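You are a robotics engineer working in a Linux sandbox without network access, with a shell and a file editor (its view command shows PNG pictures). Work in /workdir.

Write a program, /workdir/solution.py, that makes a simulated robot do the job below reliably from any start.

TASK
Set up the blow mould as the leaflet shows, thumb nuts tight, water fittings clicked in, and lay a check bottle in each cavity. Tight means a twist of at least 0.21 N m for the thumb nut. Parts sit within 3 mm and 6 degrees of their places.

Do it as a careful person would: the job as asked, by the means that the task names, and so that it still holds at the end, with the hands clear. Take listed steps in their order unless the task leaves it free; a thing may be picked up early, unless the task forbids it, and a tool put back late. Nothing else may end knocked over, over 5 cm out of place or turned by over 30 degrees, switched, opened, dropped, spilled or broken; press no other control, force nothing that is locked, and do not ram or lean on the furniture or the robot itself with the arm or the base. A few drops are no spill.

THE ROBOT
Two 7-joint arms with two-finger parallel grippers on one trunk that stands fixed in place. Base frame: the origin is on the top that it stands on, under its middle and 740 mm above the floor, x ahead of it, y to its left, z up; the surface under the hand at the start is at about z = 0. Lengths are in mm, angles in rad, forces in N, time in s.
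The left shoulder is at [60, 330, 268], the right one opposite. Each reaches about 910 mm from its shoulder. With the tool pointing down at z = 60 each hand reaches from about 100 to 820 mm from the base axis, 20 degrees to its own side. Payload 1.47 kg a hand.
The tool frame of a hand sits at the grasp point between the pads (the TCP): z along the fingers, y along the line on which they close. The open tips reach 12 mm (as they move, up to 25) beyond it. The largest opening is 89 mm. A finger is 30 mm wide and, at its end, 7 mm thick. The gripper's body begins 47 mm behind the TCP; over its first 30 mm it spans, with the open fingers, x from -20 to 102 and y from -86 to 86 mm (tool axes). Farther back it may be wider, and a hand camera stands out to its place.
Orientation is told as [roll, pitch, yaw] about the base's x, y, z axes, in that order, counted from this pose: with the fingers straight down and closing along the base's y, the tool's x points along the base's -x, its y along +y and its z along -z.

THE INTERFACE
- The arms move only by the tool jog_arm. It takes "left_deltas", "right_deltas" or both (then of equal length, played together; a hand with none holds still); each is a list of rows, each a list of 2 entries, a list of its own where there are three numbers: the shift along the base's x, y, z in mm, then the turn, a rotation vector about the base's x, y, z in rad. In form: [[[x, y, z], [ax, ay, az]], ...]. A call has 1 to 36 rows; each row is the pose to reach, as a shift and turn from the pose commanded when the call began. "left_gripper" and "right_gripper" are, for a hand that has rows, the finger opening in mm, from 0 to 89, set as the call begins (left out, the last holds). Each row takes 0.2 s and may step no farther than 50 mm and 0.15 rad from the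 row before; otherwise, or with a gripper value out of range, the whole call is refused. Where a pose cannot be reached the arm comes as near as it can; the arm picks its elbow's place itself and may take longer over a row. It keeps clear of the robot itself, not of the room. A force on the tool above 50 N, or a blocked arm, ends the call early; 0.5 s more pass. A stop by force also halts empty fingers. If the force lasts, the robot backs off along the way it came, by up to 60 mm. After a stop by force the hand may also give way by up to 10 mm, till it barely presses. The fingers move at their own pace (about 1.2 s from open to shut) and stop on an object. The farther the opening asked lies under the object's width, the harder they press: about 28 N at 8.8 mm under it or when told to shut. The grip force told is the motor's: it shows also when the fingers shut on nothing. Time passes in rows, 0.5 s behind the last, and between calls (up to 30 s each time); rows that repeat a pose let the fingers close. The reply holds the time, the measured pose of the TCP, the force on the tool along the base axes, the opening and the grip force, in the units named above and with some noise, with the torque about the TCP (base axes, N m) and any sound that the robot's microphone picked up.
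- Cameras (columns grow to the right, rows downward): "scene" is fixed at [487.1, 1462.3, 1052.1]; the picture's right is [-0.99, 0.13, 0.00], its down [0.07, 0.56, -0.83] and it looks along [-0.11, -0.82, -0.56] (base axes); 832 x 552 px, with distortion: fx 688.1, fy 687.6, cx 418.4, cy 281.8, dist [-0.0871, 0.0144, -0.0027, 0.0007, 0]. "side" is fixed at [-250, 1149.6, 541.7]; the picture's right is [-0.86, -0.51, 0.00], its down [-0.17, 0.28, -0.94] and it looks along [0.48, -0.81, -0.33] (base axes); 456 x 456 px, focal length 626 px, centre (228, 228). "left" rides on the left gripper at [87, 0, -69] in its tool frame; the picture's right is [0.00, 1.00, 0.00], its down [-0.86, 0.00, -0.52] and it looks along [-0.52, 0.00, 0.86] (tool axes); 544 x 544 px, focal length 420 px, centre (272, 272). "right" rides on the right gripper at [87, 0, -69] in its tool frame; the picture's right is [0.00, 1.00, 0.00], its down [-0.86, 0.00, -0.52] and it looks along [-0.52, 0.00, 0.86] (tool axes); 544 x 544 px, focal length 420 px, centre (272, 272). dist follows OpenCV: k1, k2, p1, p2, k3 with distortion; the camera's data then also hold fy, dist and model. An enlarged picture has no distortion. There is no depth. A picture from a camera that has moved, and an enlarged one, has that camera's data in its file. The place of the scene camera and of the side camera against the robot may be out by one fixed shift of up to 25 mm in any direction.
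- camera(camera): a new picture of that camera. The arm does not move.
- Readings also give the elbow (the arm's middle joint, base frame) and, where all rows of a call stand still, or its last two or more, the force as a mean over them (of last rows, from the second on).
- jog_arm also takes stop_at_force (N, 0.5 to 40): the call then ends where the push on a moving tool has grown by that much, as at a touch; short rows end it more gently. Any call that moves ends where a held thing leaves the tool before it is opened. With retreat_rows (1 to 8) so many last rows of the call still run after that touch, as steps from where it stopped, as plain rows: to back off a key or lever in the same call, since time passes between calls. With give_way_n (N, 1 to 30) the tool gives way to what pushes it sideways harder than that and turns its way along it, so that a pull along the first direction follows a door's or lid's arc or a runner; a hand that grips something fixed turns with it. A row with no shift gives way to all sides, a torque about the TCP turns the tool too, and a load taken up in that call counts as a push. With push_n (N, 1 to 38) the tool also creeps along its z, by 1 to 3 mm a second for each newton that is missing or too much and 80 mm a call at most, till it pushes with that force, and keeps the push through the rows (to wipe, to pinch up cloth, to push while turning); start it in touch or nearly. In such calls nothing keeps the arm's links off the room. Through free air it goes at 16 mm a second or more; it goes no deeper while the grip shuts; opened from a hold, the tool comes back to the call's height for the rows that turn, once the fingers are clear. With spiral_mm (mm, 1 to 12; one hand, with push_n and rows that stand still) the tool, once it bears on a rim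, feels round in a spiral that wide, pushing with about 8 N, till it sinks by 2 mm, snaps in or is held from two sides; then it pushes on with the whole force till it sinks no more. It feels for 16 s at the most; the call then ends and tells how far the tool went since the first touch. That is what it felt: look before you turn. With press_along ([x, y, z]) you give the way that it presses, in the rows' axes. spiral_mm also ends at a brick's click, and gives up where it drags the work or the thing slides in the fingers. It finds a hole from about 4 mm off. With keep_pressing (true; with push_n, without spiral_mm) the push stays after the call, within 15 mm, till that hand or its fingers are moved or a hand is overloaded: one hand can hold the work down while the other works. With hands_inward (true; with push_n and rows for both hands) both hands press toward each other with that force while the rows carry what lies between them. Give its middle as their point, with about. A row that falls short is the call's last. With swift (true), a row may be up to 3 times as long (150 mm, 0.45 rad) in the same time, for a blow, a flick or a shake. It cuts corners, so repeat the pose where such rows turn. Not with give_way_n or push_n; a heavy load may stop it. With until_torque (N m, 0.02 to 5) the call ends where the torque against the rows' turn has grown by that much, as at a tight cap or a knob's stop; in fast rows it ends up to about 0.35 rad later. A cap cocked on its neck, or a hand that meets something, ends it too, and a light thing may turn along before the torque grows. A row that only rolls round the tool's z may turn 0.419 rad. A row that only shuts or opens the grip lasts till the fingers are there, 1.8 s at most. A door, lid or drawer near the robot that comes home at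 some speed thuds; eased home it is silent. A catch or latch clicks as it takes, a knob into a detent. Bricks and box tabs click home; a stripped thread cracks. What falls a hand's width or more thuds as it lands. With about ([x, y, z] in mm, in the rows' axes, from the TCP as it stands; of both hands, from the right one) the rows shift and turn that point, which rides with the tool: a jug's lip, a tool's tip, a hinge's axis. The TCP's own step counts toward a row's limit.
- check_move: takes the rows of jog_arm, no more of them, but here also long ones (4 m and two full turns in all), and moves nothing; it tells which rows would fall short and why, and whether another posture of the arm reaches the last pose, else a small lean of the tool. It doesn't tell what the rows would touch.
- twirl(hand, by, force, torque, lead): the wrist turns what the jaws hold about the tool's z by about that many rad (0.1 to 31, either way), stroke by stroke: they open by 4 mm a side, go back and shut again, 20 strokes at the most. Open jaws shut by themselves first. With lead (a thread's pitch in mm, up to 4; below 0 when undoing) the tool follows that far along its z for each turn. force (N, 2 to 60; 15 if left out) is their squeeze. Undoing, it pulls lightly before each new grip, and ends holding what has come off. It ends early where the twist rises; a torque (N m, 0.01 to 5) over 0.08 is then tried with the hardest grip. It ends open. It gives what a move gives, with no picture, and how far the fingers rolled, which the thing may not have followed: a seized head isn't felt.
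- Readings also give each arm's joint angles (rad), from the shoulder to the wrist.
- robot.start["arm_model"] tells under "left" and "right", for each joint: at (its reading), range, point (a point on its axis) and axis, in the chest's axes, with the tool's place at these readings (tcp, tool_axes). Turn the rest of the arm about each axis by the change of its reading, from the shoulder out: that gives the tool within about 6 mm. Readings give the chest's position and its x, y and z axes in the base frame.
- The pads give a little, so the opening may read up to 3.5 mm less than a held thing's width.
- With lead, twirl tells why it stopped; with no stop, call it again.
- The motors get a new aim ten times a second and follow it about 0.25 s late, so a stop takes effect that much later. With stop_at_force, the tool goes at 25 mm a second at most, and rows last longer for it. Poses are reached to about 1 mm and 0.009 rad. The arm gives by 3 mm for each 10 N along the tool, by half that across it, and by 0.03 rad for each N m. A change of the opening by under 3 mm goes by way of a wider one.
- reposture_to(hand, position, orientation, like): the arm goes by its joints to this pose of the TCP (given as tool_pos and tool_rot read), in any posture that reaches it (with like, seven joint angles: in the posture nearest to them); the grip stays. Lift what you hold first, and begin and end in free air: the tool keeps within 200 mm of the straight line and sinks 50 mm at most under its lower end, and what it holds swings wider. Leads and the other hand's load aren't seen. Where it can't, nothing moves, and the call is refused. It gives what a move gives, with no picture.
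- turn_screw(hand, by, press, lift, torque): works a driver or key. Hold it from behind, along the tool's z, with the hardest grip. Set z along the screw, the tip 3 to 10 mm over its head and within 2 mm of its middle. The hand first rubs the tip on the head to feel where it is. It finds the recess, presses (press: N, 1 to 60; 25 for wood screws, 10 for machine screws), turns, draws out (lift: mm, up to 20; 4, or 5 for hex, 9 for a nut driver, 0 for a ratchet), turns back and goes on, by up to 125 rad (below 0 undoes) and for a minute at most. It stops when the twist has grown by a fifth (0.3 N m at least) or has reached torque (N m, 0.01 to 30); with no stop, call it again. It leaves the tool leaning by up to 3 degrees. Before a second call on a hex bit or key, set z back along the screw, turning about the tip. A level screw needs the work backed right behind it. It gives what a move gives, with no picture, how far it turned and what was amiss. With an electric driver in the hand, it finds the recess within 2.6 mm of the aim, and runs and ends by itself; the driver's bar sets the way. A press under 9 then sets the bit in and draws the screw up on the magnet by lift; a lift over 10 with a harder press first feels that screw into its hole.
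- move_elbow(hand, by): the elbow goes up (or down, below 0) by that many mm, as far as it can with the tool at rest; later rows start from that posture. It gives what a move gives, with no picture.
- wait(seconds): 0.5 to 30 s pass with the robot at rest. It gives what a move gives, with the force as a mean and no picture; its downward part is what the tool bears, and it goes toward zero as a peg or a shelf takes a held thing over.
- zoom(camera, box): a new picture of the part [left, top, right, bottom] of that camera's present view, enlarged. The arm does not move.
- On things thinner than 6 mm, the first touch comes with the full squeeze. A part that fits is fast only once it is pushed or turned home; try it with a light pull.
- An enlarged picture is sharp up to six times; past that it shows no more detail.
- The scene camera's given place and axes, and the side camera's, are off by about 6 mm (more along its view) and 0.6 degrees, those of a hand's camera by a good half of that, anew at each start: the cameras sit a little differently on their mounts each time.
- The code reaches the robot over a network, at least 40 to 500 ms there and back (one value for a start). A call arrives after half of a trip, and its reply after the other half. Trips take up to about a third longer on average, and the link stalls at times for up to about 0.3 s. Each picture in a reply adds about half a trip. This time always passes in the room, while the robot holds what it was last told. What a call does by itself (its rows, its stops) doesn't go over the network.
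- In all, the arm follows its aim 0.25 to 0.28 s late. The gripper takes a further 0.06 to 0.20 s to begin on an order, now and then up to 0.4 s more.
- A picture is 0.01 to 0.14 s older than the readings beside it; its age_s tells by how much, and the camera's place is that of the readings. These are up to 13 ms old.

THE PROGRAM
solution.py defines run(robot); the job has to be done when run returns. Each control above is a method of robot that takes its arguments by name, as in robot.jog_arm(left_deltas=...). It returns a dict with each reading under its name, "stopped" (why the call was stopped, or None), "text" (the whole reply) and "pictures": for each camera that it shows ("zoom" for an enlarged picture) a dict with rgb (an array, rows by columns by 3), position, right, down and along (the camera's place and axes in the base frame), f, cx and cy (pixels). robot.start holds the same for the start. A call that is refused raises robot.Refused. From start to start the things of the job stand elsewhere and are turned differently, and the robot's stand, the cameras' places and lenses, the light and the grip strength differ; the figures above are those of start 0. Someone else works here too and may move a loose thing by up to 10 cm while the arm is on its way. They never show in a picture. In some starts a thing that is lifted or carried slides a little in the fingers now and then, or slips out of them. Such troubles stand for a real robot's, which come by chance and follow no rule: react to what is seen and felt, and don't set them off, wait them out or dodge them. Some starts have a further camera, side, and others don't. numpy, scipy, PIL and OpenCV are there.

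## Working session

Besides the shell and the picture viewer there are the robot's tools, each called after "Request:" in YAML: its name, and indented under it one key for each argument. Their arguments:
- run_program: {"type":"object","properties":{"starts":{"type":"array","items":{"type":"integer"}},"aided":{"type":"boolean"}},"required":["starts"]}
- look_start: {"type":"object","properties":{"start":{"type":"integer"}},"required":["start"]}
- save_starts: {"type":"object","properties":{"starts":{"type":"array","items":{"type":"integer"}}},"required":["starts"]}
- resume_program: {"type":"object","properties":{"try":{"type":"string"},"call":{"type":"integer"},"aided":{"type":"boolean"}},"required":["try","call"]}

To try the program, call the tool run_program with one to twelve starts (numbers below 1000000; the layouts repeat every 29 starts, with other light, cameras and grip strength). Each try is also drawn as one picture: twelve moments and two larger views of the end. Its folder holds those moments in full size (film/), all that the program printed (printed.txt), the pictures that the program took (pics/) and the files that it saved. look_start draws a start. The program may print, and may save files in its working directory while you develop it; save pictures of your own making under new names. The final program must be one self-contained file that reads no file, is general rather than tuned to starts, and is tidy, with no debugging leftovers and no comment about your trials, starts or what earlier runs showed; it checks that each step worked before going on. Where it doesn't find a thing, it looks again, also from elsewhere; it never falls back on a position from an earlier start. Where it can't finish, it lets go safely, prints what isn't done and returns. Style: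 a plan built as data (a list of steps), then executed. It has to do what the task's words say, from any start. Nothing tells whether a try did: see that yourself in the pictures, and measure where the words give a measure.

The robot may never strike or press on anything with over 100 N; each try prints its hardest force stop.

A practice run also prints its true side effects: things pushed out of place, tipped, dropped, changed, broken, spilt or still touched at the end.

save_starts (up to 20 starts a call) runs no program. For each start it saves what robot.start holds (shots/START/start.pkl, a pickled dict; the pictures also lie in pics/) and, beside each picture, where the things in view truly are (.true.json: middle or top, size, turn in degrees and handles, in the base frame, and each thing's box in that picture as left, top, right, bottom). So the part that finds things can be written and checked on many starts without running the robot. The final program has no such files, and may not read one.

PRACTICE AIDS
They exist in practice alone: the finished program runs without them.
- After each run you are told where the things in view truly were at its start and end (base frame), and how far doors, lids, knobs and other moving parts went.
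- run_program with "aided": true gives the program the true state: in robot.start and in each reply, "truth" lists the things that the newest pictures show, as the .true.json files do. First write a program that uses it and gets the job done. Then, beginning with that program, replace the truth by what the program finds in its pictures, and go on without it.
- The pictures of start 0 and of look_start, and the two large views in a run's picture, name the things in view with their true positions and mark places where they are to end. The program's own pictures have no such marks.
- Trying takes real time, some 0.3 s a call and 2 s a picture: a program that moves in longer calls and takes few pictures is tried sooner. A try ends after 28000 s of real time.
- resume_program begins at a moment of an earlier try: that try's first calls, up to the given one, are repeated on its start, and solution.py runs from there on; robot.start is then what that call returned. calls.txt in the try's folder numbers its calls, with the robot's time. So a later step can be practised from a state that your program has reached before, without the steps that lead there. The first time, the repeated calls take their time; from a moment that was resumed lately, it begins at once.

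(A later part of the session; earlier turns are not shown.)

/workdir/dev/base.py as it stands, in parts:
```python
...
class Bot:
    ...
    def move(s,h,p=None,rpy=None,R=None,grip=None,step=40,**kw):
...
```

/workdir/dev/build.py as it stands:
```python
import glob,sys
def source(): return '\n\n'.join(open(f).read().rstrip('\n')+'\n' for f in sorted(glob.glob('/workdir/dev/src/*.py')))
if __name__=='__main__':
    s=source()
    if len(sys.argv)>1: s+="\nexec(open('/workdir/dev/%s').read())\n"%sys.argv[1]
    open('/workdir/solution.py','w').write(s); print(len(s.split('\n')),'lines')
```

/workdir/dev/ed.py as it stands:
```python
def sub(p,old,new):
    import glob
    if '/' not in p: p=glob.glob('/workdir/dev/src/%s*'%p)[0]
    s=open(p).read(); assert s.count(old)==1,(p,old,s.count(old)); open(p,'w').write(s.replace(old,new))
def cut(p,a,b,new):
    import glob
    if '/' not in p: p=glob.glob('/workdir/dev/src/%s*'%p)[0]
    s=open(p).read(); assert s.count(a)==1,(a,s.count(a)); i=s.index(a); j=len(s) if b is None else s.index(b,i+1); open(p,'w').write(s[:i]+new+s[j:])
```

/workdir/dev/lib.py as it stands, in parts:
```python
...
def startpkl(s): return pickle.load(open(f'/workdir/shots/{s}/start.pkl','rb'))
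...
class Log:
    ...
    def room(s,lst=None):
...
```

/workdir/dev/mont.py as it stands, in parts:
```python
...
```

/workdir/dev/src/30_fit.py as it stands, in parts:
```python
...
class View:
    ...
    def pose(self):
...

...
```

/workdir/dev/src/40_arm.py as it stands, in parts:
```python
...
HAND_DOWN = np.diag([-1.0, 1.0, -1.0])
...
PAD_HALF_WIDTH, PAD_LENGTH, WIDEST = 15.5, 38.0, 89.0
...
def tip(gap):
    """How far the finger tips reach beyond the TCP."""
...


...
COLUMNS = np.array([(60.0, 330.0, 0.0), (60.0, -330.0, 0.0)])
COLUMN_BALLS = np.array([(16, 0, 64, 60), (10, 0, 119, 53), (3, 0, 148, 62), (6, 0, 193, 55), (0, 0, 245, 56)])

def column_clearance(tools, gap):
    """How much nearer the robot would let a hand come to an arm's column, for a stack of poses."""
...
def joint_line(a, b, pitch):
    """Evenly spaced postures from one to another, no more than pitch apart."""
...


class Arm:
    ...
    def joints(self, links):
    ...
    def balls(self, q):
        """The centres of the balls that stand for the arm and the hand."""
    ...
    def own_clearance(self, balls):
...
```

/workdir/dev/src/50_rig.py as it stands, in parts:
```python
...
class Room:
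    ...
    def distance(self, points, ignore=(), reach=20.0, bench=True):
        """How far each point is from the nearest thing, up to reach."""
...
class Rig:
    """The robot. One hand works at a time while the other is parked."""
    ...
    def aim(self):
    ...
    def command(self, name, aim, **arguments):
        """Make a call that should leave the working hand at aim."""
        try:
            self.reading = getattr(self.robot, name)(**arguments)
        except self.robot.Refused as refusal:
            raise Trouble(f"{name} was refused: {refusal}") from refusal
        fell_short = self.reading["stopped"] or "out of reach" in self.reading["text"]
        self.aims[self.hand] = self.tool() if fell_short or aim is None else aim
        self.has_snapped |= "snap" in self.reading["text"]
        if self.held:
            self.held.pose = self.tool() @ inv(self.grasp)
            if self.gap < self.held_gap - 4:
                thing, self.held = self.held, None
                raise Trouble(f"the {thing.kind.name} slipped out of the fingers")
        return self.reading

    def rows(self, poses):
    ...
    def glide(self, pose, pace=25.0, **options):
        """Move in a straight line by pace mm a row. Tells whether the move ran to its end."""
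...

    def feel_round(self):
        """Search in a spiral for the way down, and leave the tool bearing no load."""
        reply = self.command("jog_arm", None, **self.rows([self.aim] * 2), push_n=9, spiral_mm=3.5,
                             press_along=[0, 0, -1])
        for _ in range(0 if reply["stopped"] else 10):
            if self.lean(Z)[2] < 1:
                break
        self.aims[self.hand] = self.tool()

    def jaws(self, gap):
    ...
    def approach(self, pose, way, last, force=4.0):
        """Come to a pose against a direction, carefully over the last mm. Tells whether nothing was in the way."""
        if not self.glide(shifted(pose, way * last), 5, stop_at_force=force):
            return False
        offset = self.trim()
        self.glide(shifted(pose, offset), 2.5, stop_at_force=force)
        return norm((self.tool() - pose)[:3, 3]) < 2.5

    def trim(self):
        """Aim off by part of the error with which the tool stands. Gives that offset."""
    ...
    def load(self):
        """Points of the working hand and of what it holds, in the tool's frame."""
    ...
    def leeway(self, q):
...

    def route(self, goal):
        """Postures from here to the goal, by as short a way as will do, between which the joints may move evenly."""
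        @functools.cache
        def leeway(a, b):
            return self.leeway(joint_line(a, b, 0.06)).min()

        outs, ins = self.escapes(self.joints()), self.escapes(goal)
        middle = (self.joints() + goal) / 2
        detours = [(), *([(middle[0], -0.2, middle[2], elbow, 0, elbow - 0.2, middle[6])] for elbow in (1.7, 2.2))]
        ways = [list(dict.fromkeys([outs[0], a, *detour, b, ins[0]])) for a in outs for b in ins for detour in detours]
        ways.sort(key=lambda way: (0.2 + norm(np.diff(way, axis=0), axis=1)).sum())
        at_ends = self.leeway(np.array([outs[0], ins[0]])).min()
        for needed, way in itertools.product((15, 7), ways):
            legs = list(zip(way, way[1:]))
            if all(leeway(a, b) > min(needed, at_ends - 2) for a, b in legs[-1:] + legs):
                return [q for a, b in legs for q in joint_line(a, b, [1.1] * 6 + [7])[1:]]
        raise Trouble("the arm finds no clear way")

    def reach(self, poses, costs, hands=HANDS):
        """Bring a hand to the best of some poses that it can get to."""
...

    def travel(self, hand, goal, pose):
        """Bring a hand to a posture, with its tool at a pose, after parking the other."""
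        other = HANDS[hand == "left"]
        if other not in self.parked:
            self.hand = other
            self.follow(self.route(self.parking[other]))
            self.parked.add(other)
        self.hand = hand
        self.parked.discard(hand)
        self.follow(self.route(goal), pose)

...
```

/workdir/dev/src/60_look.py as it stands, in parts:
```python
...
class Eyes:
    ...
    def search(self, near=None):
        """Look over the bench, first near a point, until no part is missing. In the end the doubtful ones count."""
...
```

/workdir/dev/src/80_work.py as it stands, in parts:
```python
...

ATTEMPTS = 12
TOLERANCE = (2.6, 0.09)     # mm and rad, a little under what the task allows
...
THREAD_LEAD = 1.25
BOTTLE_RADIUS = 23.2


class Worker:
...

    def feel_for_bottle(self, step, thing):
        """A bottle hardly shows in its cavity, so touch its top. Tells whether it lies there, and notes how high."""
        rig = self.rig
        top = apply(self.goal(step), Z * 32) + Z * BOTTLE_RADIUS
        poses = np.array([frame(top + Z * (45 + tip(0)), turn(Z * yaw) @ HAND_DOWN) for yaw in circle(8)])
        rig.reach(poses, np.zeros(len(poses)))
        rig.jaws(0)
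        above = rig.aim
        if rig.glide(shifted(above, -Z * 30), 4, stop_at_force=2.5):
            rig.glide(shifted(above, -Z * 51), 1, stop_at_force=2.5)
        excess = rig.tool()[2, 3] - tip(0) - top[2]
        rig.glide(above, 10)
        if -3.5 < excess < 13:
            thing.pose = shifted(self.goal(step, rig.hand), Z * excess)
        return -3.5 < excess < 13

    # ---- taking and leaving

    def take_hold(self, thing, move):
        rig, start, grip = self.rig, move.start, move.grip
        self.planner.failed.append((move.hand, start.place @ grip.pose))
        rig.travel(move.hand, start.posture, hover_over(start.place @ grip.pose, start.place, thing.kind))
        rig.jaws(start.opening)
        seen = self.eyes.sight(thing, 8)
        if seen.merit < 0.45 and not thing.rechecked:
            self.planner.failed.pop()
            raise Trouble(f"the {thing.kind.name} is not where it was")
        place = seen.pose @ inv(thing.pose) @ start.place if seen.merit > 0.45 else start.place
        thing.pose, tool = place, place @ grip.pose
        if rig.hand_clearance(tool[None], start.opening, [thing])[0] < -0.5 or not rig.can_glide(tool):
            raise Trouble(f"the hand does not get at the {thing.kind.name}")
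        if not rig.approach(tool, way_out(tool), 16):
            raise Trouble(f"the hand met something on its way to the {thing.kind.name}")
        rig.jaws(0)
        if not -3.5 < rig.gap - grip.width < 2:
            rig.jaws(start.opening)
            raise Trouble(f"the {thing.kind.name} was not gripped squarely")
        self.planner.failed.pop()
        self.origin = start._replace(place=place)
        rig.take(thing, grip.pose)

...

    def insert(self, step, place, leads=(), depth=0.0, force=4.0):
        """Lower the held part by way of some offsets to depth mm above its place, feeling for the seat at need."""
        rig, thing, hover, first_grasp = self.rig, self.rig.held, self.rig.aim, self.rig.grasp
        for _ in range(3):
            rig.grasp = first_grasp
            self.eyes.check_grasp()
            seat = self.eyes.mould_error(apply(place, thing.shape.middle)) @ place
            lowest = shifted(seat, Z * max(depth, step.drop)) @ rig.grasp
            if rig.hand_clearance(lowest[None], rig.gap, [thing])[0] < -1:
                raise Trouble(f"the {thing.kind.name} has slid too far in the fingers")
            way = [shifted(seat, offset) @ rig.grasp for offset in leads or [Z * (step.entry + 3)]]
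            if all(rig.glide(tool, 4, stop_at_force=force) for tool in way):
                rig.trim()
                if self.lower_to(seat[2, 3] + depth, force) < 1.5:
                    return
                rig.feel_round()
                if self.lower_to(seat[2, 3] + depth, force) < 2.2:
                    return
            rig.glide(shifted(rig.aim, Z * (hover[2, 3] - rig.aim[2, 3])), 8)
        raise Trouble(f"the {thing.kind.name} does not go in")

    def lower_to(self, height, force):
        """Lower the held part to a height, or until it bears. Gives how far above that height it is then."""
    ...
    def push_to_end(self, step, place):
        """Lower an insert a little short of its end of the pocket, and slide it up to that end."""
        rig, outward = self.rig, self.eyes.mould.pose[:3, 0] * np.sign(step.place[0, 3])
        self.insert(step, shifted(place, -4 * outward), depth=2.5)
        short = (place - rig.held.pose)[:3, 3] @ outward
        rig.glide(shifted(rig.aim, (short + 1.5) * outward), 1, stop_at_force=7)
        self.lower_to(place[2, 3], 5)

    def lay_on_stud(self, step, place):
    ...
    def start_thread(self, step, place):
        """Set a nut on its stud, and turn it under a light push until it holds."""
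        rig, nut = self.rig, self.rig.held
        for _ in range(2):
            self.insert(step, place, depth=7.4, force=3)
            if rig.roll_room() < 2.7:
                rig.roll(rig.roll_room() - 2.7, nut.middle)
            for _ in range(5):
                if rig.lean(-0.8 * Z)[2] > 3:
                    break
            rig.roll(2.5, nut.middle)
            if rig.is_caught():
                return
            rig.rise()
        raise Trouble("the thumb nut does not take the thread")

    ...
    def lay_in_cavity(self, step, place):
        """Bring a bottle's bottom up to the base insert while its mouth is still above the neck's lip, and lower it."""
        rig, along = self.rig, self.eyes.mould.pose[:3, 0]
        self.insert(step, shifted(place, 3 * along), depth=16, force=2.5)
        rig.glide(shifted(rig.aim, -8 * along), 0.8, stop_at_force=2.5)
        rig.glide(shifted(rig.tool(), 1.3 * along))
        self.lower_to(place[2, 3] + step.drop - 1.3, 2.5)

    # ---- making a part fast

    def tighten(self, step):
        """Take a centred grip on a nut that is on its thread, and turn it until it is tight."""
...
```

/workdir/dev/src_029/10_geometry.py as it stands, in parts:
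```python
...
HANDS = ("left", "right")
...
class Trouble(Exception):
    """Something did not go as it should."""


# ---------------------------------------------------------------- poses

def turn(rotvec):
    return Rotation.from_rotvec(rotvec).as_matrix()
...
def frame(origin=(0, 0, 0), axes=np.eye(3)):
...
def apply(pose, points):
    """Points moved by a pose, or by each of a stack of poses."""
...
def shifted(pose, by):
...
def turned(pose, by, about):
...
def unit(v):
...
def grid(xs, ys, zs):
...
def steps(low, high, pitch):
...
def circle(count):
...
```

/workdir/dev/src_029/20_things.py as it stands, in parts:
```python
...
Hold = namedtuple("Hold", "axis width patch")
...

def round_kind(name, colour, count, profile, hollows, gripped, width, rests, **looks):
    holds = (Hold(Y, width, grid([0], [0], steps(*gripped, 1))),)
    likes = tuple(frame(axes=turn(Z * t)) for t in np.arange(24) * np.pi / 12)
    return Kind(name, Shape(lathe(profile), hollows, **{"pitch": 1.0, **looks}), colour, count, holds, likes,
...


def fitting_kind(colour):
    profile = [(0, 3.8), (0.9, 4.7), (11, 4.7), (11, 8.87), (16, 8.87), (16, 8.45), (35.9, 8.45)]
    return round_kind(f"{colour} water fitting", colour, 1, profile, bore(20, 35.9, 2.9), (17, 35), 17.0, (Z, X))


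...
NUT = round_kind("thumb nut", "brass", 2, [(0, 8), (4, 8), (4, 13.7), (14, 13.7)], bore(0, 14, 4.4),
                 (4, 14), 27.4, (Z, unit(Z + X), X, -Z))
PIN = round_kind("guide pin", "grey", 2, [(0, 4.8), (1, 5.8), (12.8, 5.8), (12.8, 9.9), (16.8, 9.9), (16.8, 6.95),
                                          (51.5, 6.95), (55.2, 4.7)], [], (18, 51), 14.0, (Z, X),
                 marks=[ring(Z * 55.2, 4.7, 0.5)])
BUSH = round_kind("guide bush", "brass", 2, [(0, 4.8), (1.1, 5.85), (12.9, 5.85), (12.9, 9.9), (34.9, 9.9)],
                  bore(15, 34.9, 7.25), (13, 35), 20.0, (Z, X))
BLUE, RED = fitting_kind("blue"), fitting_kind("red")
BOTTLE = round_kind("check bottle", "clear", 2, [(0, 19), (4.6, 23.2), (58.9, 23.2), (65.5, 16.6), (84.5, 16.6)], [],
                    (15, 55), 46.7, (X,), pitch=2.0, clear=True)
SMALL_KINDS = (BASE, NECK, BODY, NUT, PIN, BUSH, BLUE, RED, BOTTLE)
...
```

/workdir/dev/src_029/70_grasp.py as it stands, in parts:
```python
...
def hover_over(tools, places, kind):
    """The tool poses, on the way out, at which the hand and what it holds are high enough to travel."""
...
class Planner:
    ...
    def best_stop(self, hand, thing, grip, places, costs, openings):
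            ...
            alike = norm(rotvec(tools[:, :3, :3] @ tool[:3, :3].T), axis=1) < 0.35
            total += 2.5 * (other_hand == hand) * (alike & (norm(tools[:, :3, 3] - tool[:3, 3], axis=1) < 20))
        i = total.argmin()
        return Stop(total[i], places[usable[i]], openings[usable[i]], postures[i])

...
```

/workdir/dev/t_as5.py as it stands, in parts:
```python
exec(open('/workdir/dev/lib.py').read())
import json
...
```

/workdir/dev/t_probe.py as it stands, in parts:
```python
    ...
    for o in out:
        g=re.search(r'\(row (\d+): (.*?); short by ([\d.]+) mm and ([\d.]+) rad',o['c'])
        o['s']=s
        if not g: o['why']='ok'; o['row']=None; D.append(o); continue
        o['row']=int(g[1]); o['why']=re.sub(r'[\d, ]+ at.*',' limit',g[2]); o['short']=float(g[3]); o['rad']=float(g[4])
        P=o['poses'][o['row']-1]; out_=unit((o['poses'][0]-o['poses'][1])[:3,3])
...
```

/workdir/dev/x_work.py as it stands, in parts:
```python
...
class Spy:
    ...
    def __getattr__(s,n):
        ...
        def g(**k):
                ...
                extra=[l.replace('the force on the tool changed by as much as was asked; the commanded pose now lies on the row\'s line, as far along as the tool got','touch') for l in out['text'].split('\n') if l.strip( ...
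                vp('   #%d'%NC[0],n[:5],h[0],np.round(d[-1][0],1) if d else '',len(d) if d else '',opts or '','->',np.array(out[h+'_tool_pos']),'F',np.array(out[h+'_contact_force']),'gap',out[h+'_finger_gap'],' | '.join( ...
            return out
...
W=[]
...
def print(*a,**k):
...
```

Request:
run_program:
  starts: [2,6]
  aided: true

```text
start 2: the program ran to its end; ended at 98 s after 179 calls; force stops 0; side effects: none; picture: runs/033_start2/film.png
truly, at the start (base frame, mm): base insert middle [322.0, 279.0, 19.0], turned 147.0 degrees; base insert middle [252.0, 139.0, 19.0], turned -29.0 degrees; body insert middle [406.0, 86.0, 19.0], turned -86.0 degrees; body insert middle [503.0, 69.0, 19.0], turned 45.0 degrees; neck insert middle [110.0, 147.0, 19.0], turned 44.0 degrees; neck insert middle [558.0, 252.0, 19.0], turned -63.0 degrees; clamp bar middle [456.0, -116.0, 16.0], turned -90.0 degrees; guide pin middle [498.0, -488.0, 28.0], turned -114.0 degrees; guide bush middle [345.0, -596.0, 18.0], turned -119.0 degrees; check bottle middle [383.0, -421.0, 42.0], turned -90.0 degrees; clamp bar middle [520.0, -116.0, 16.0], turned -90.0 degrees; guide pin middle [524.0, -364.0, 28.0], turned -123.0 degrees; guide bush middle [465.0, -357.0, 18.0], turned 110.0 degrees; check bottle middle [383.0, -501.0, 42.0], turned -90.0 degrees; thumb nut middle [198.0, -587.0, 7.0], turned -15.0 degrees; blue water fitting middle [399.0, -649.0, 18.0], turned 13.0 degrees
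truly, at the end (base frame, mm): base insert middle [322.0, 279.0, 19.0], turned 147.0 degrees; base insert middle [252.0, 139.0, 19.0], turned -29.0 degrees; body insert middle [406.0, 86.0, 19.0], turned -86.0 degrees; body insert middle [503.0, 69.0, 19.0], turned 45.0 degrees; neck insert middle [110.0, 147.0, 19.0], turned 44.0 degrees; neck insert middle [558.0, 252.0, 19.0], turned -63.0 degrees; clamp bar middle [456.0, -116.0, 16.0], turned -90.0 degrees; guide pin middle [498.0, -488.0, 28.0], turned -114.0 degrees; guide bush middle [345.0, -596.0, 18.0], turned -119.0 degrees; check bottle middle [383.0, -421.0, 42.0], turned -90.0 degrees; clamp bar middle [520.0, -116.0, 16.0], turned -90.0 degrees; guide pin middle [524.0, -364.0, 28.0], turned -123.0 degrees; guide bush middle [465.0, -357.0, 18.0], turned 110.0 degrees; check bottle middle [383.0, -501.0, 42.0], turned -90.0 degrees; thumb nut middle [198.0, -587.0, 7.0], turned -15.0 degrees; blue water fitting middle [399.0, -649.0, 18.0], turned 13.0 degrees
136

start 6: the program ran to its end; ended at 100 s after 169 calls; force stops 0; side effects: none; picture: runs/033_start6/film.png
truly, at the start (base frame, mm): base insert middle [154.0, 21.0, 19.0], turned -120.0 degrees; base insert middle [449.0, 178.0, 19.0], turned -86.0 degrees; body insert middle [206.0, 221.0, 19.0], turned -120.0 degrees; body insert middle [619.0, 277.0, 19.0], turned 23.0 degrees; neck insert middle [323.0, 244.0, 19.0], turned -45.0 degrees; neck insert middle [58.0, 215.0, 19.0], turned 46.0 degrees; clamp bar middle [453.0, 10.0, 16.0], turned -90.0 degrees; guide pin middle [417.0, -199.0, 28.0], turned 103.0 degrees; guide bush middle [96.0, -190.0, 18.0], turned -34.0 degrees; check bottle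 middle [383.0, -321.0, 42.0], turned -90.0 degrees; clamp bar middle [517.0, 10.0, 16.0], turned -90.0 degrees; guide pin middle [527.0, -122.0, 28.0], turned 80.0 degrees; guide bush middle [404.0, -491.0, 18.0], turned 78.0 degrees; check bottle middle [383.0, -401.0, 42.0], turned -90.0 degrees; thumb nut middle [301.0, -382.0, 25.0], turned -166.0 degrees; blue water fitting middle [519.0, -266.0, 18.0], turned 126.0 degrees
truly, at the end (base frame, mm): base insert middle [154.0, 21.0, 19.0], turned -120.0 degrees; base insert middle [449.0, 178.0, 19.0], turned -86.0 degrees; body insert middle [206.0, 221.0, 19.0], turned -120.0 degrees; body insert middle [619.0, 277.0, 19.0], turned 23.0 degrees; neck insert middle [323.0, 244.0, 19.0], turned -45.0 degrees; neck insert middle [58.0, 215.0, 19.0], turned 46.0 degrees; clamp bar middle [453.0, 10.0, 16.0], turned -90.0 degrees; guide pin middle [417.0, -199.0, 28.0], turned 103.0 degrees; guide bush middle [96.0, -190.0, 18.0], turned -34.0 degrees; check bottle middle [383.0, -321.0, 42.0], turned -90.0 degrees; clamp bar middle [517.0, 10.0, 16.0], turned -90.0 degrees; guide pin middle [527.0, -122.0, 28.0], turned 80.0 degrees; guide bush middle [404.0, -491.0, 18.0], turned 78.0 degrees; check bottle middle [383.0, -401.0, 42.0], turned -90.0 degrees; thumb nut middle [301.0, -382.0, 25.0], turned -166.0 degrees; blue water fitting middle [519.0, -266.0, 18.0], turned 126.0 degrees
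128
```

```bash
cd /workdir; cat > dev/t_probe2.py <<'E'
exec(open('/workdir/dev/lib.py').read())
import re,collections
D=[]; why=collections.Counter()
for s in (2,6):
    for o in pickle.load(open(f'runs/033_start{s}/log.pkl','rb')):
        g=re.search(r'\(row (\d+): (.*?); short by ([\d.]+) mm and ([\d.]+) rad',o['c'])
        if not g: why['ok']+=1; continue
        w=re.sub(r'[\d, ]+ at.*',' limit',g[2]); why[w]+=1
        if 'body' not in w or int(g[1])<3 or float(g[3])>8: continue
        P=o['poses'][int(g[1])-1]; out_=unit((o['poses'][0]-o['poses'][1])[:3,3]); P=shifted(P,out_*float(g[3]))
        D.append((o['hand'],o['az'],o['tilt'],o['gap'],P,o['tg']))
print(why,len(D))
for h in HANDS:
    for lo,hi in ((-2.6,-2.25),(-2.25,-1.95),(-1.95,-1.65),(-1.65,-1.3),(1.3,1.65),(1.65,1.95),(1.95,2.25),(2.25,2.6)):
        c=[column_clearance(d[4][None],d[3])[0] for d in D if d[0]==h and lo<d[1]<=hi]; r=[norm((d[4][:3,3]-d[5])[:2]) for d in D if d[0]==h and lo<d[1]<=hi]
        if c: print(h,lo,hi,len(c),'model clearance',np.percentile(c,[0,25,50,75,100]).round(0),'r',np.percentile(r,[0,50,100]).round(0))
def hand(gap):
    y, z = gap / 2, tip(gap)
    half = np.array([(0, y - 2, z - 17, 31), (0, y + 32, z - 74, 21), (0, 58, -45, 19), (6, 20, -68, 45),(-21, 0, -107, 45), (107, 12, -82, 12), (-54, 15, -83, 12), (0, 0, -200, 40)])
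    return np.vstack([half, half * (1, -1, 1, 1)])
H=np.array([np.column_stack([apply(d[4],hand(d[3])[:,:3])-d[5],hand(d[3])[:,3]]) for d in D]); c0=np.array([column_clearance(d[4][None],d[3])[0] for d in D])
def f(p):
    b=p.reshape(-1,4); return np.minimum(c0,(norm(H[:,:,None,:3]-b[:,:3],axis=-1)-H[:,:,None,3]-b[:,3]).min((1,2)))
for p0 in ([-40,0,40,55],[-20,0,50,55,-70,0,35,45]):
    r=least_squares(f,np.array(p0,float),loss='soft_l1'); print(r.x.round(0),np.percentile(f(r.x),[0,5,25,50,75,95,100]).round(1))
E
python3 dev/t_probe2.py
```

```text
Counter({"the arm would meet the robot's body": 234, 'joint limit': 30}) 232
left -1.65 -1.3 6 model clearance [-2.  1.  2.  3.  3.] r [ 86.  97. 102.]
left 1.3 1.65 28 model clearance [-10.  -4.  -1.   2.  25.] r [ 84.  97. 155.]
left 1.65 1.95 32 model clearance [-13.   1.   5.  10.  18.] r [ 83.  97. 126.]
left 1.95 2.25 30 model clearance [-6.  4. 11. 19. 30.] r [ 84. 100. 135.]
left 2.25 2.6 32 model clearance [ 2. 22. 24. 29. 39.] r [ 99. 111. 124.]
right -2.6 -2.25 28 model clearance [-1. 22. 26. 32. 42.] r [100. 112. 136.]
right -2.25 -1.95 23 model clearance [-8. -0.  8. 12. 27.] r [ 88. 104. 148.]
right -1.95 -1.65 26 model clearance [-9. -0.  2.  6. 17.] r [ 79.  97. 130.]
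right -1.65 -1.3 27 model clearance [-10.  -2.   1.   3.   9.] r [ 83. 103. 130.]
[-27.  -0.  69.  61.] [-12.6  -7.3  -1.5  -0.1   1.6   4.3  24.6]
[-27.  -0.  69.  61.  38.   1.  69.  25.] [-12.6  -7.3  -1.5  -0.1   1.6   4.3  24.6]
```

```bash
cd /workdir; cat > dev/t_tmp2.py <<'E'
exec(open('/workdir/dev/lib.py').read())
class R: start=startpkl(0)
rig=Rig(R)
for h,q in (('right',[1.35,0.46,0,1.73,0.23,1.12,0.81]),('right',[1.44,0.35,0,1.92,0,0.87,-2.12]),('right',[1.45,0.34,0,1.94,0,0.87,0.75]),('left',[1.53,0.06,0,2,0,1.09,-2.39]),('right',[1.29,0.37,0.03,1.79,0.22,1.15,-2.34]),('right',[1.25,0.34,0.08,1.62,-0.03,1.19,1.07]),('right',[1.4,-0.02,-0.02,2.08,0.,1.08,2.69]),('left',[0.16,0.77,1.49,2.17,-0.89,1.1,-1.02]),('left',[1.36,-0.2,0.04,1.7,0.01,1.5,-0.42])):
    q=np.array([q],float); arm=rig.arms[h]; other=HANDS[h=='left']; balls=arm.balls(q); parked=rig.arms[other].balls(rig.parking[other])
    to=(norm(balls[:, :, None] - parked, axis=-1) - arm.ball_radii[:, None] - arm.ball_radii)[0]; i,j=np.unravel_index(to.argmin(),to.shape)
    tr=rig.room.distance(balls,reach=150,bench=False)[0]-arm.ball_radii; tr[arm.ball_joints<3]=999; k=tr.argmin()
    print(h,arm.pose(q)[0,:3,3].round(),'other %.0f'%to.min(),arm.ball_joints[[i,j]],'room %.0f'%tr.min(),arm.ball_joints[k],balls[0,k].round(),'own %.0f'%arm.own_clearance(balls)[0],'col %.0f'%column_clearance(arm.pose(q),89)[0])
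E
python3 dev/t_tmp2.py
```

```text
right [136. 204. 120.] other 49 [6 1] room 47 6 [157. 235. 240.] own 53 col -2
right [130. 204. 118.] other 31 [6 1] room 36 6 [122. 222. 243.] own 52 col -9
right [124. 198. 115.] other 29 [6 1] room 38 6 [111. 214. 240.] own 53 col -4
left [  80. -152.  217.] other 30 [6 1] room 35 6 [ 13. -87. 300.] own 53 col 55
right [148. 184. 145.] other 62 [6 1] room 68 6 [151. 212. 219.] own 53 col 21
right [203. 219. 222.] other 86 [6 1] room 87 6 [201. 245. 296.] own 52 col 56
right [148. 124. 223.] other 104 [6 1] room 83 4 [109.  53. 470.] own 56 col 112
left [  93. -129.  118.] other 57 [6 1] room 45 4 [113. -51. 365.] own 53 col 49
left [ 131. -103.  434.] other 131 [6 2] room 59 4 [ 88.   1. 667.] own 56 col 219
```

```bash
cd /workdir; cat > /tmp/e2.py <<'E'
exec(open('/workdir/dev/ed.py').read())
sub('40',"COLUMN_BALLS = np.array([(16, 0, 64, 60), (10, 0, 119, 53), (3, 0, 148, 62), (6, 0, 193, 55), (0, 0, 245, 56)])",
"COLUMN_BALLS = np.array([(16, 0, 64, 60), (-27, 0, 69, 61), (10, 0, 119, 53), (3, 0, 148, 62), (6, 0, 193, 55),\n                         (0, 0, 245, 56)])")
sub('10','''    """Something did not go as it should."""
''','''    """Something did not go as it should."""


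class Refusal(Trouble):
    """The robot refused a call, and did not move."""
''')
sub('50','raise Trouble(f"{name} was refused: {refusal}") from refusal','raise Refusal(f"{name} was refused: {refusal}") from refusal')
sub('50','''    def feel_round(self):
        """Search in a spiral for the way down, and leave the tool bearing no load."""
        reply = self.command("jog_arm", None, **self.rows([self.aim] * 2), push_n=9, spiral_mm=3.5,''','''    def feel_round(self, width):
        """Search in a spiral for the way down, and leave the tool bearing no load."""
        reply = self.command("jog_arm", None, **self.rows([self.aim] * 2), push_n=9, spiral_mm=width,''')
sub('50','''        offset = self.trim()
        self.glide(shifted(pose, offset), 2.5, stop_at_force=force)
        return norm((self.tool() - pose)[:3, 3]) < 2.5
''','''        offset = self.trim()
        return self.glide(shifted(pose, offset), 2.5, stop_at_force=force) or norm((self.tool() - pose)[:3, 3]) < 2.5
''')
sub('50','''    def route(self, goal):
        """Postures from here to the goal, by as short a way as will do, between which the joints may move evenly."""
''','''    def route(self, goal, barred):
        """Postures from here to the goal, by as short a way as will do, between which the joints may move evenly.

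        No leg of it is like a barred one.
        """
''')
sub('50','''            legs = list(zip(way, way[1:]))
            if all(leeway(a, b) > min(needed, at_ends - 2) for a, b in legs[-1:] + legs):
                return [q for a, b in legs for q in joint_line(a, b, [1.1] * 6 + [7])[1:]]
''','''            legs = list(zip(way, way[1:]))
            if all(leeway(a, b) > min(needed, at_ends - 2) for a, b in legs[-1:] + legs):
                stops = np.array([way[0], *(q for a, b in legs for q in joint_line(a, b, [1.1] * 6 + [7])[1:])])
                if not any(abs(stops[i:i + 2] - leg).max() < 0.25 for leg in barred for i in range(len(stops) - 1)):
                    return stops[1:]
''')
cut('50',"    def travel(self, hand, goal, pose):",None,'''    def travel(self, hand, goal, pose, widest=WIDEST):
        """Bring a hand to a posture, with its tool at a pose and its jaws no wider than given. The other is parked."""
        other = HANDS[hand == "left"]
        if other not in self.parked:
            self.hand = other
            self.go_to(self.parking[other], self.arms[other].pose(self.parking[other]))
            self.parked.add(other)
        self.hand = hand
        self.parked.discard(hand)
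        if self.gap > widest + 2:
            self.jaws(widest)
        self.go_to(goal, pose)

    def go_to(self, goal, pose):
        """Follow a route to a posture. Where the robot refuses a leg of it, go on by another."""
        barred = []
        for _ in range(5):
            *stops, last = self.route(goal, barred)
            for q, tool in [*((q, self.arms[self.hand].pose(q)) for q in stops), (last, pose)]:
                try:
                    self.take_posture(q, tool)
                except Refusal:
                    barred.append([self.joints(), q])
                    break
            else:
                return
        raise Trouble("the robot refuses every way there")

    def take_posture(self, q, pose):
        angles = Rotation.from_matrix(pose[:3, :3] @ HAND_DOWN).as_euler("xyz")
        reply = self.command("reposture_to", pose, hand=self.hand, position=pose[:3, 3].tolist(),
                             orientation=angles.tolist(), like=q.tolist())
        if reply["stopped"]:
            raise Trouble(f"the arm was stopped on its way: {reply['stopped']}")
''')
sub('70','''            total += 2.5 * (other_hand == hand) * (alike & (norm(tools[:, :3, 3] - tool[:3, 3], axis=1) < 20))
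''','''            total += (0.5 + 2 * alike) * (other_hand == hand) * (norm(tools[:, :3, 3] - tool[:3, 3], axis=1) < 25)
''')
sub('80','''        rig.travel(move.hand, start.posture, hover_over(start.place @ grip.pose, start.place, thing.kind))
        rig.jaws(start.opening)
''','''        hover = hover_over(start.place @ grip.pose, start.place, thing.kind)
        rig.travel(move.hand, start.posture, hover, start.opening)
        if rig.gap < start.opening - 1:
            rig.jaws(start.opening)
''')
sub('80',"ATTEMPTS = 12","ATTEMPTS = 15")
sub('80',"leads=(), depth=0.0, force=4.0):","leads=(), depth=0.0, force=4.0, spiral=3.0):")
sub('80',"rig.feel_round()","rig.feel_round(spiral)")
sub('80',"self.insert(step, place, depth=7.4, force=3)","self.insert(step, place, depth=7.4, force=3, spiral=2)")
sub('80','''        short = (place - rig.held.pose)[:3, 3] @ outward
        rig.glide(shifted(rig.aim, (short + 1.5) * outward), 1, stop_at_force=7)
        self.lower_to(place[2, 3], 5)
''','''        for force in (7, 13):
            short = (place - rig.held.pose)[:3, 3] @ outward
            if short > 1.2:
                rig.glide(shifted(rig.tool(), Z * (place[2, 3] + 1.5 - rig.held.pose[2, 3])))
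                rig.glide(shifted(rig.aim, (short + force / 3) * outward), 1, stop_at_force=force)
        self.lower_to(place[2, 3], 5)
''')
cut('80',"        self.insert(step, shifted(place, 3 * along), depth=16, force=2.5)","    # ---- making a part fast",'''        self.insert(step, shifted(place, 3 * along), depth=15.5, force=2.5)
        for _ in range(3):
            if rig.glide(shifted(rig.aim, -13 * along), 0.8, stop_at_force=2.5):
                raise Trouble("the check bottle does not meet the base insert")
            if self.lower_to(place[2, 3] + step.drop - 1.3, 2.5) < 2:
                return
            rig.glide(shifted(rig.aim, 2 * Z))

''')
cut('80',"    def feel_for_bottle(self, step, thing):","    # ---- taking and leaving",'''    def feel_for_bottle(self, step, thing):
        """A bottle hardly shows in its cavity, so touch its top, and ease it home if its mouth rests on the lip.

        Tells whether it lies there, and notes how.
        """
        rig, goal = self.rig, self.goal(step)
        top = apply(goal, Z * BOTTLE_SPOT) + Z * BOTTLE_RADIUS
        poses = np.array([frame(top + Z * (45 + tip(0)), turn(Z * yaw) @ HAND_DOWN) for yaw in circle(8)])
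        rig.reach(poses, np.zeros(len(poses)))
        rig.jaws(0)
        above = rig.aim
        for push in (0, 6, 10):
            if push:
                rig.glide(shifted(rig.aim, -6 * (Z + goal[:3, 2])), 0.8, stop_at_force=push)
                rig.glide(shifted(above, -Z * 30), 10)
            if push or rig.glide(shifted(above, -Z * 30), 4, stop_at_force=2.5):
                rig.glide(shifted(above, -Z * 51), 1, stop_at_force=2.5)
            excess = rig.tool()[2, 3] - tip(0) - top[2]
            if not 1.5 < excess < 13:
                break
        rig.glide(above, 10)
        if -3.5 < excess < 13:
            lean = np.cross(goal[:3, 2], Z) * max(0, excess - 1) / BOTTLE_SPOT
            thing.pose = turned(shifted(goal, Z * min(excess, 1)), lean, goal[:3, 3])
        return -3.5 < excess < 13

''')
sub('80',"BOTTLE_RADIUS = 23.2\n","BOTTLE_RADIUS = 23.2\nBOTTLE_SPOT = 42.0          # how far from its bottom a bottle is touched\n")
sub('20','''def round_kind(name, colour, count, profile, hollows, gripped, width, rests, **looks):
    holds = (Hold(Y, width, grid([0], [0], steps(*gripped, 1))),)
''','''def round_kind(name, colour, count, profile, hollows, gripped, rests, **looks):
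    """A kind that is turned about its z axis. gripped gives the width of each stretch by which it may be held."""
    holds = tuple(Hold(Y, width, grid([0], [0], steps(*stretch, 1))) for stretch, width in gripped.items())
''')
sub('20',"(17, 35), 17.0, (Z, X))","{(17, 35): 17.0}, (Z, X))")
sub('20',"(4, 14), 27.4, (Z,","{(4, 14): 27.4}, (Z,")
sub('20',"(18, 51), 14.0, (Z, X)","{(18, 51): 14.0}, (Z, X)")
sub('20',"(13, 35), 20.0, (Z, X)","{(13, 35): 20.0}, (Z, X)")
sub('20',"(15, 55), 46.7, (X,)","{(15, 55): 46.7, (71, 84): 35.0}, (X,)")
sub('/workdir/dev/x_work.py',"'->',np.array(out[h+'_tool_pos']),'F'","'->',np.array(out[h+'_tool_pos']),'E',(np.array(out[h+'_tool_pos'])-(W[0].rig.aim[:3,3]+d[-1][0] if d else k.get('position',out[h+'_tool_pos']))).round(1),'F'")
E
python3 /tmp/e2.py; cat dev/t_tmp4.py; cat dev/t_tmp.py | head -30; python3 dev/build.py x_work.py; awk 'length>120' dev/src/*.py
```

```text
exec(open('/workdir/dev/t_tmp.py').read().split("if __name__")[0])
rig,eyes,P=setup('029_start13',642)
g=Log('029_start13'); th=min(rig.room.all_of(BOTTLE),key=lambda t:norm(t.middle-(385,-125,40))); th.pose=g.L['ident'][31]['got'][1]
print(th.middle,th.pose[:3,2])
for w in (33.2,35,38):
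    BOTTLE.holds=(Hold(Y,w,grid([0],[0],steps(72,84,1))),); grips.cache_clear()
    st=PLAN[-2]; ends=shifted(eyes.mould.pose@st.place,Z*st.drop)@np.array(BOTTLE.likes)
    t=time.time(); m=P.direct(th,ends); print(w,m and show(m,th),'%.0fs'%(time.time()-t))
    m=P.direct(th,next(P.resting_places(th))); print(w,m and show(m,th),'%.0fs'%(time.time()-t))
exec(open('/workdir/dev/lib.py').read())
class Rob:
    def __init__(s,l): s.start=startpkl(l)
def show(m,th):
    a,b=m.start.place@m.grip.pose,m.end.place@m.grip.pose
    return '%s c%.1f(%.1f %.1f %.1f) tilt %.0f->%.0f open %.0f tcp %s end %s'%(m.hand[0],m.cost,m.grip.cost,m.start.cost,m.end.cost,np.degrees(np.arccos(-a[2,2]*.99999)),np.degrees(np.arccos(-b[2,2]*.99999)),m.start.opening-m.grip.width,(m.grip.pose[:3,3]+tip(m.grip.width)*m.grip.pose[:3,2]).round(0),m.end.place[:3,3].round(0))
def setup(run,snap):
    g=Log(run); l=int(run.split('start')[1])%29; d=pickle.load(open('/workdir/runs/%s/snap%d.pkl'%(run,snap),'rb'))
    rig=Rig(Rob(l)); rig.arms=g.arms; rig.room=g.room([(n,p) for n,p,_,_ in d['room']]); eyes=Eyes(rig); eyes.bench=d['bench']; eyes.mould=rig.room.all_of(MOULD)[0]
    return rig,eyes,Planner(rig,eyes)
if __name__=='__main__':
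    rig,eyes,P=setup('028_start14',401)
    for t in rig.room.things: print(t.kind.name,t.middle.round(0),round(np.degrees(yaw_of(t.pose))))
    th=min(rig.room.all_of(NUT),key=lambda t:norm(t.middle-(152,-301,7)))
    starts=squared(th)@np.array(NUT.likes); print(th.pose)
    import collections; st=collections.Counter(); t=time.time()
    for grip in grips(NUT):
        c,o=P.elbow_room(th,grip,starts,(7,4.5,3))
        if not np.isfinite(c.min()): st['room']+=1; continue
        if not fits_in_hand(NUT,grip): st['fit']+=1; continue
        r=[P.best_stop(h,th,grip,starts,c,o).cost for h in HANDS]
        tl=starts[c.argmin()]@grip.pose
        print('grip %.1f'%grip.cost,'tip',(grip.pose[:3,3]+tip(grip.width)*grip.pose[:3,2]).round(0),'tilt %.0f'%np.degrees(np.arccos(-tl[2,2])),'n',np.isfinite(c).sum(),'c %.1f'%c.min(),np.round(r,1),'z',tl[:3,2],'x',tl[:3,0])
    print(st,time.time()-t)
2178 lines
```

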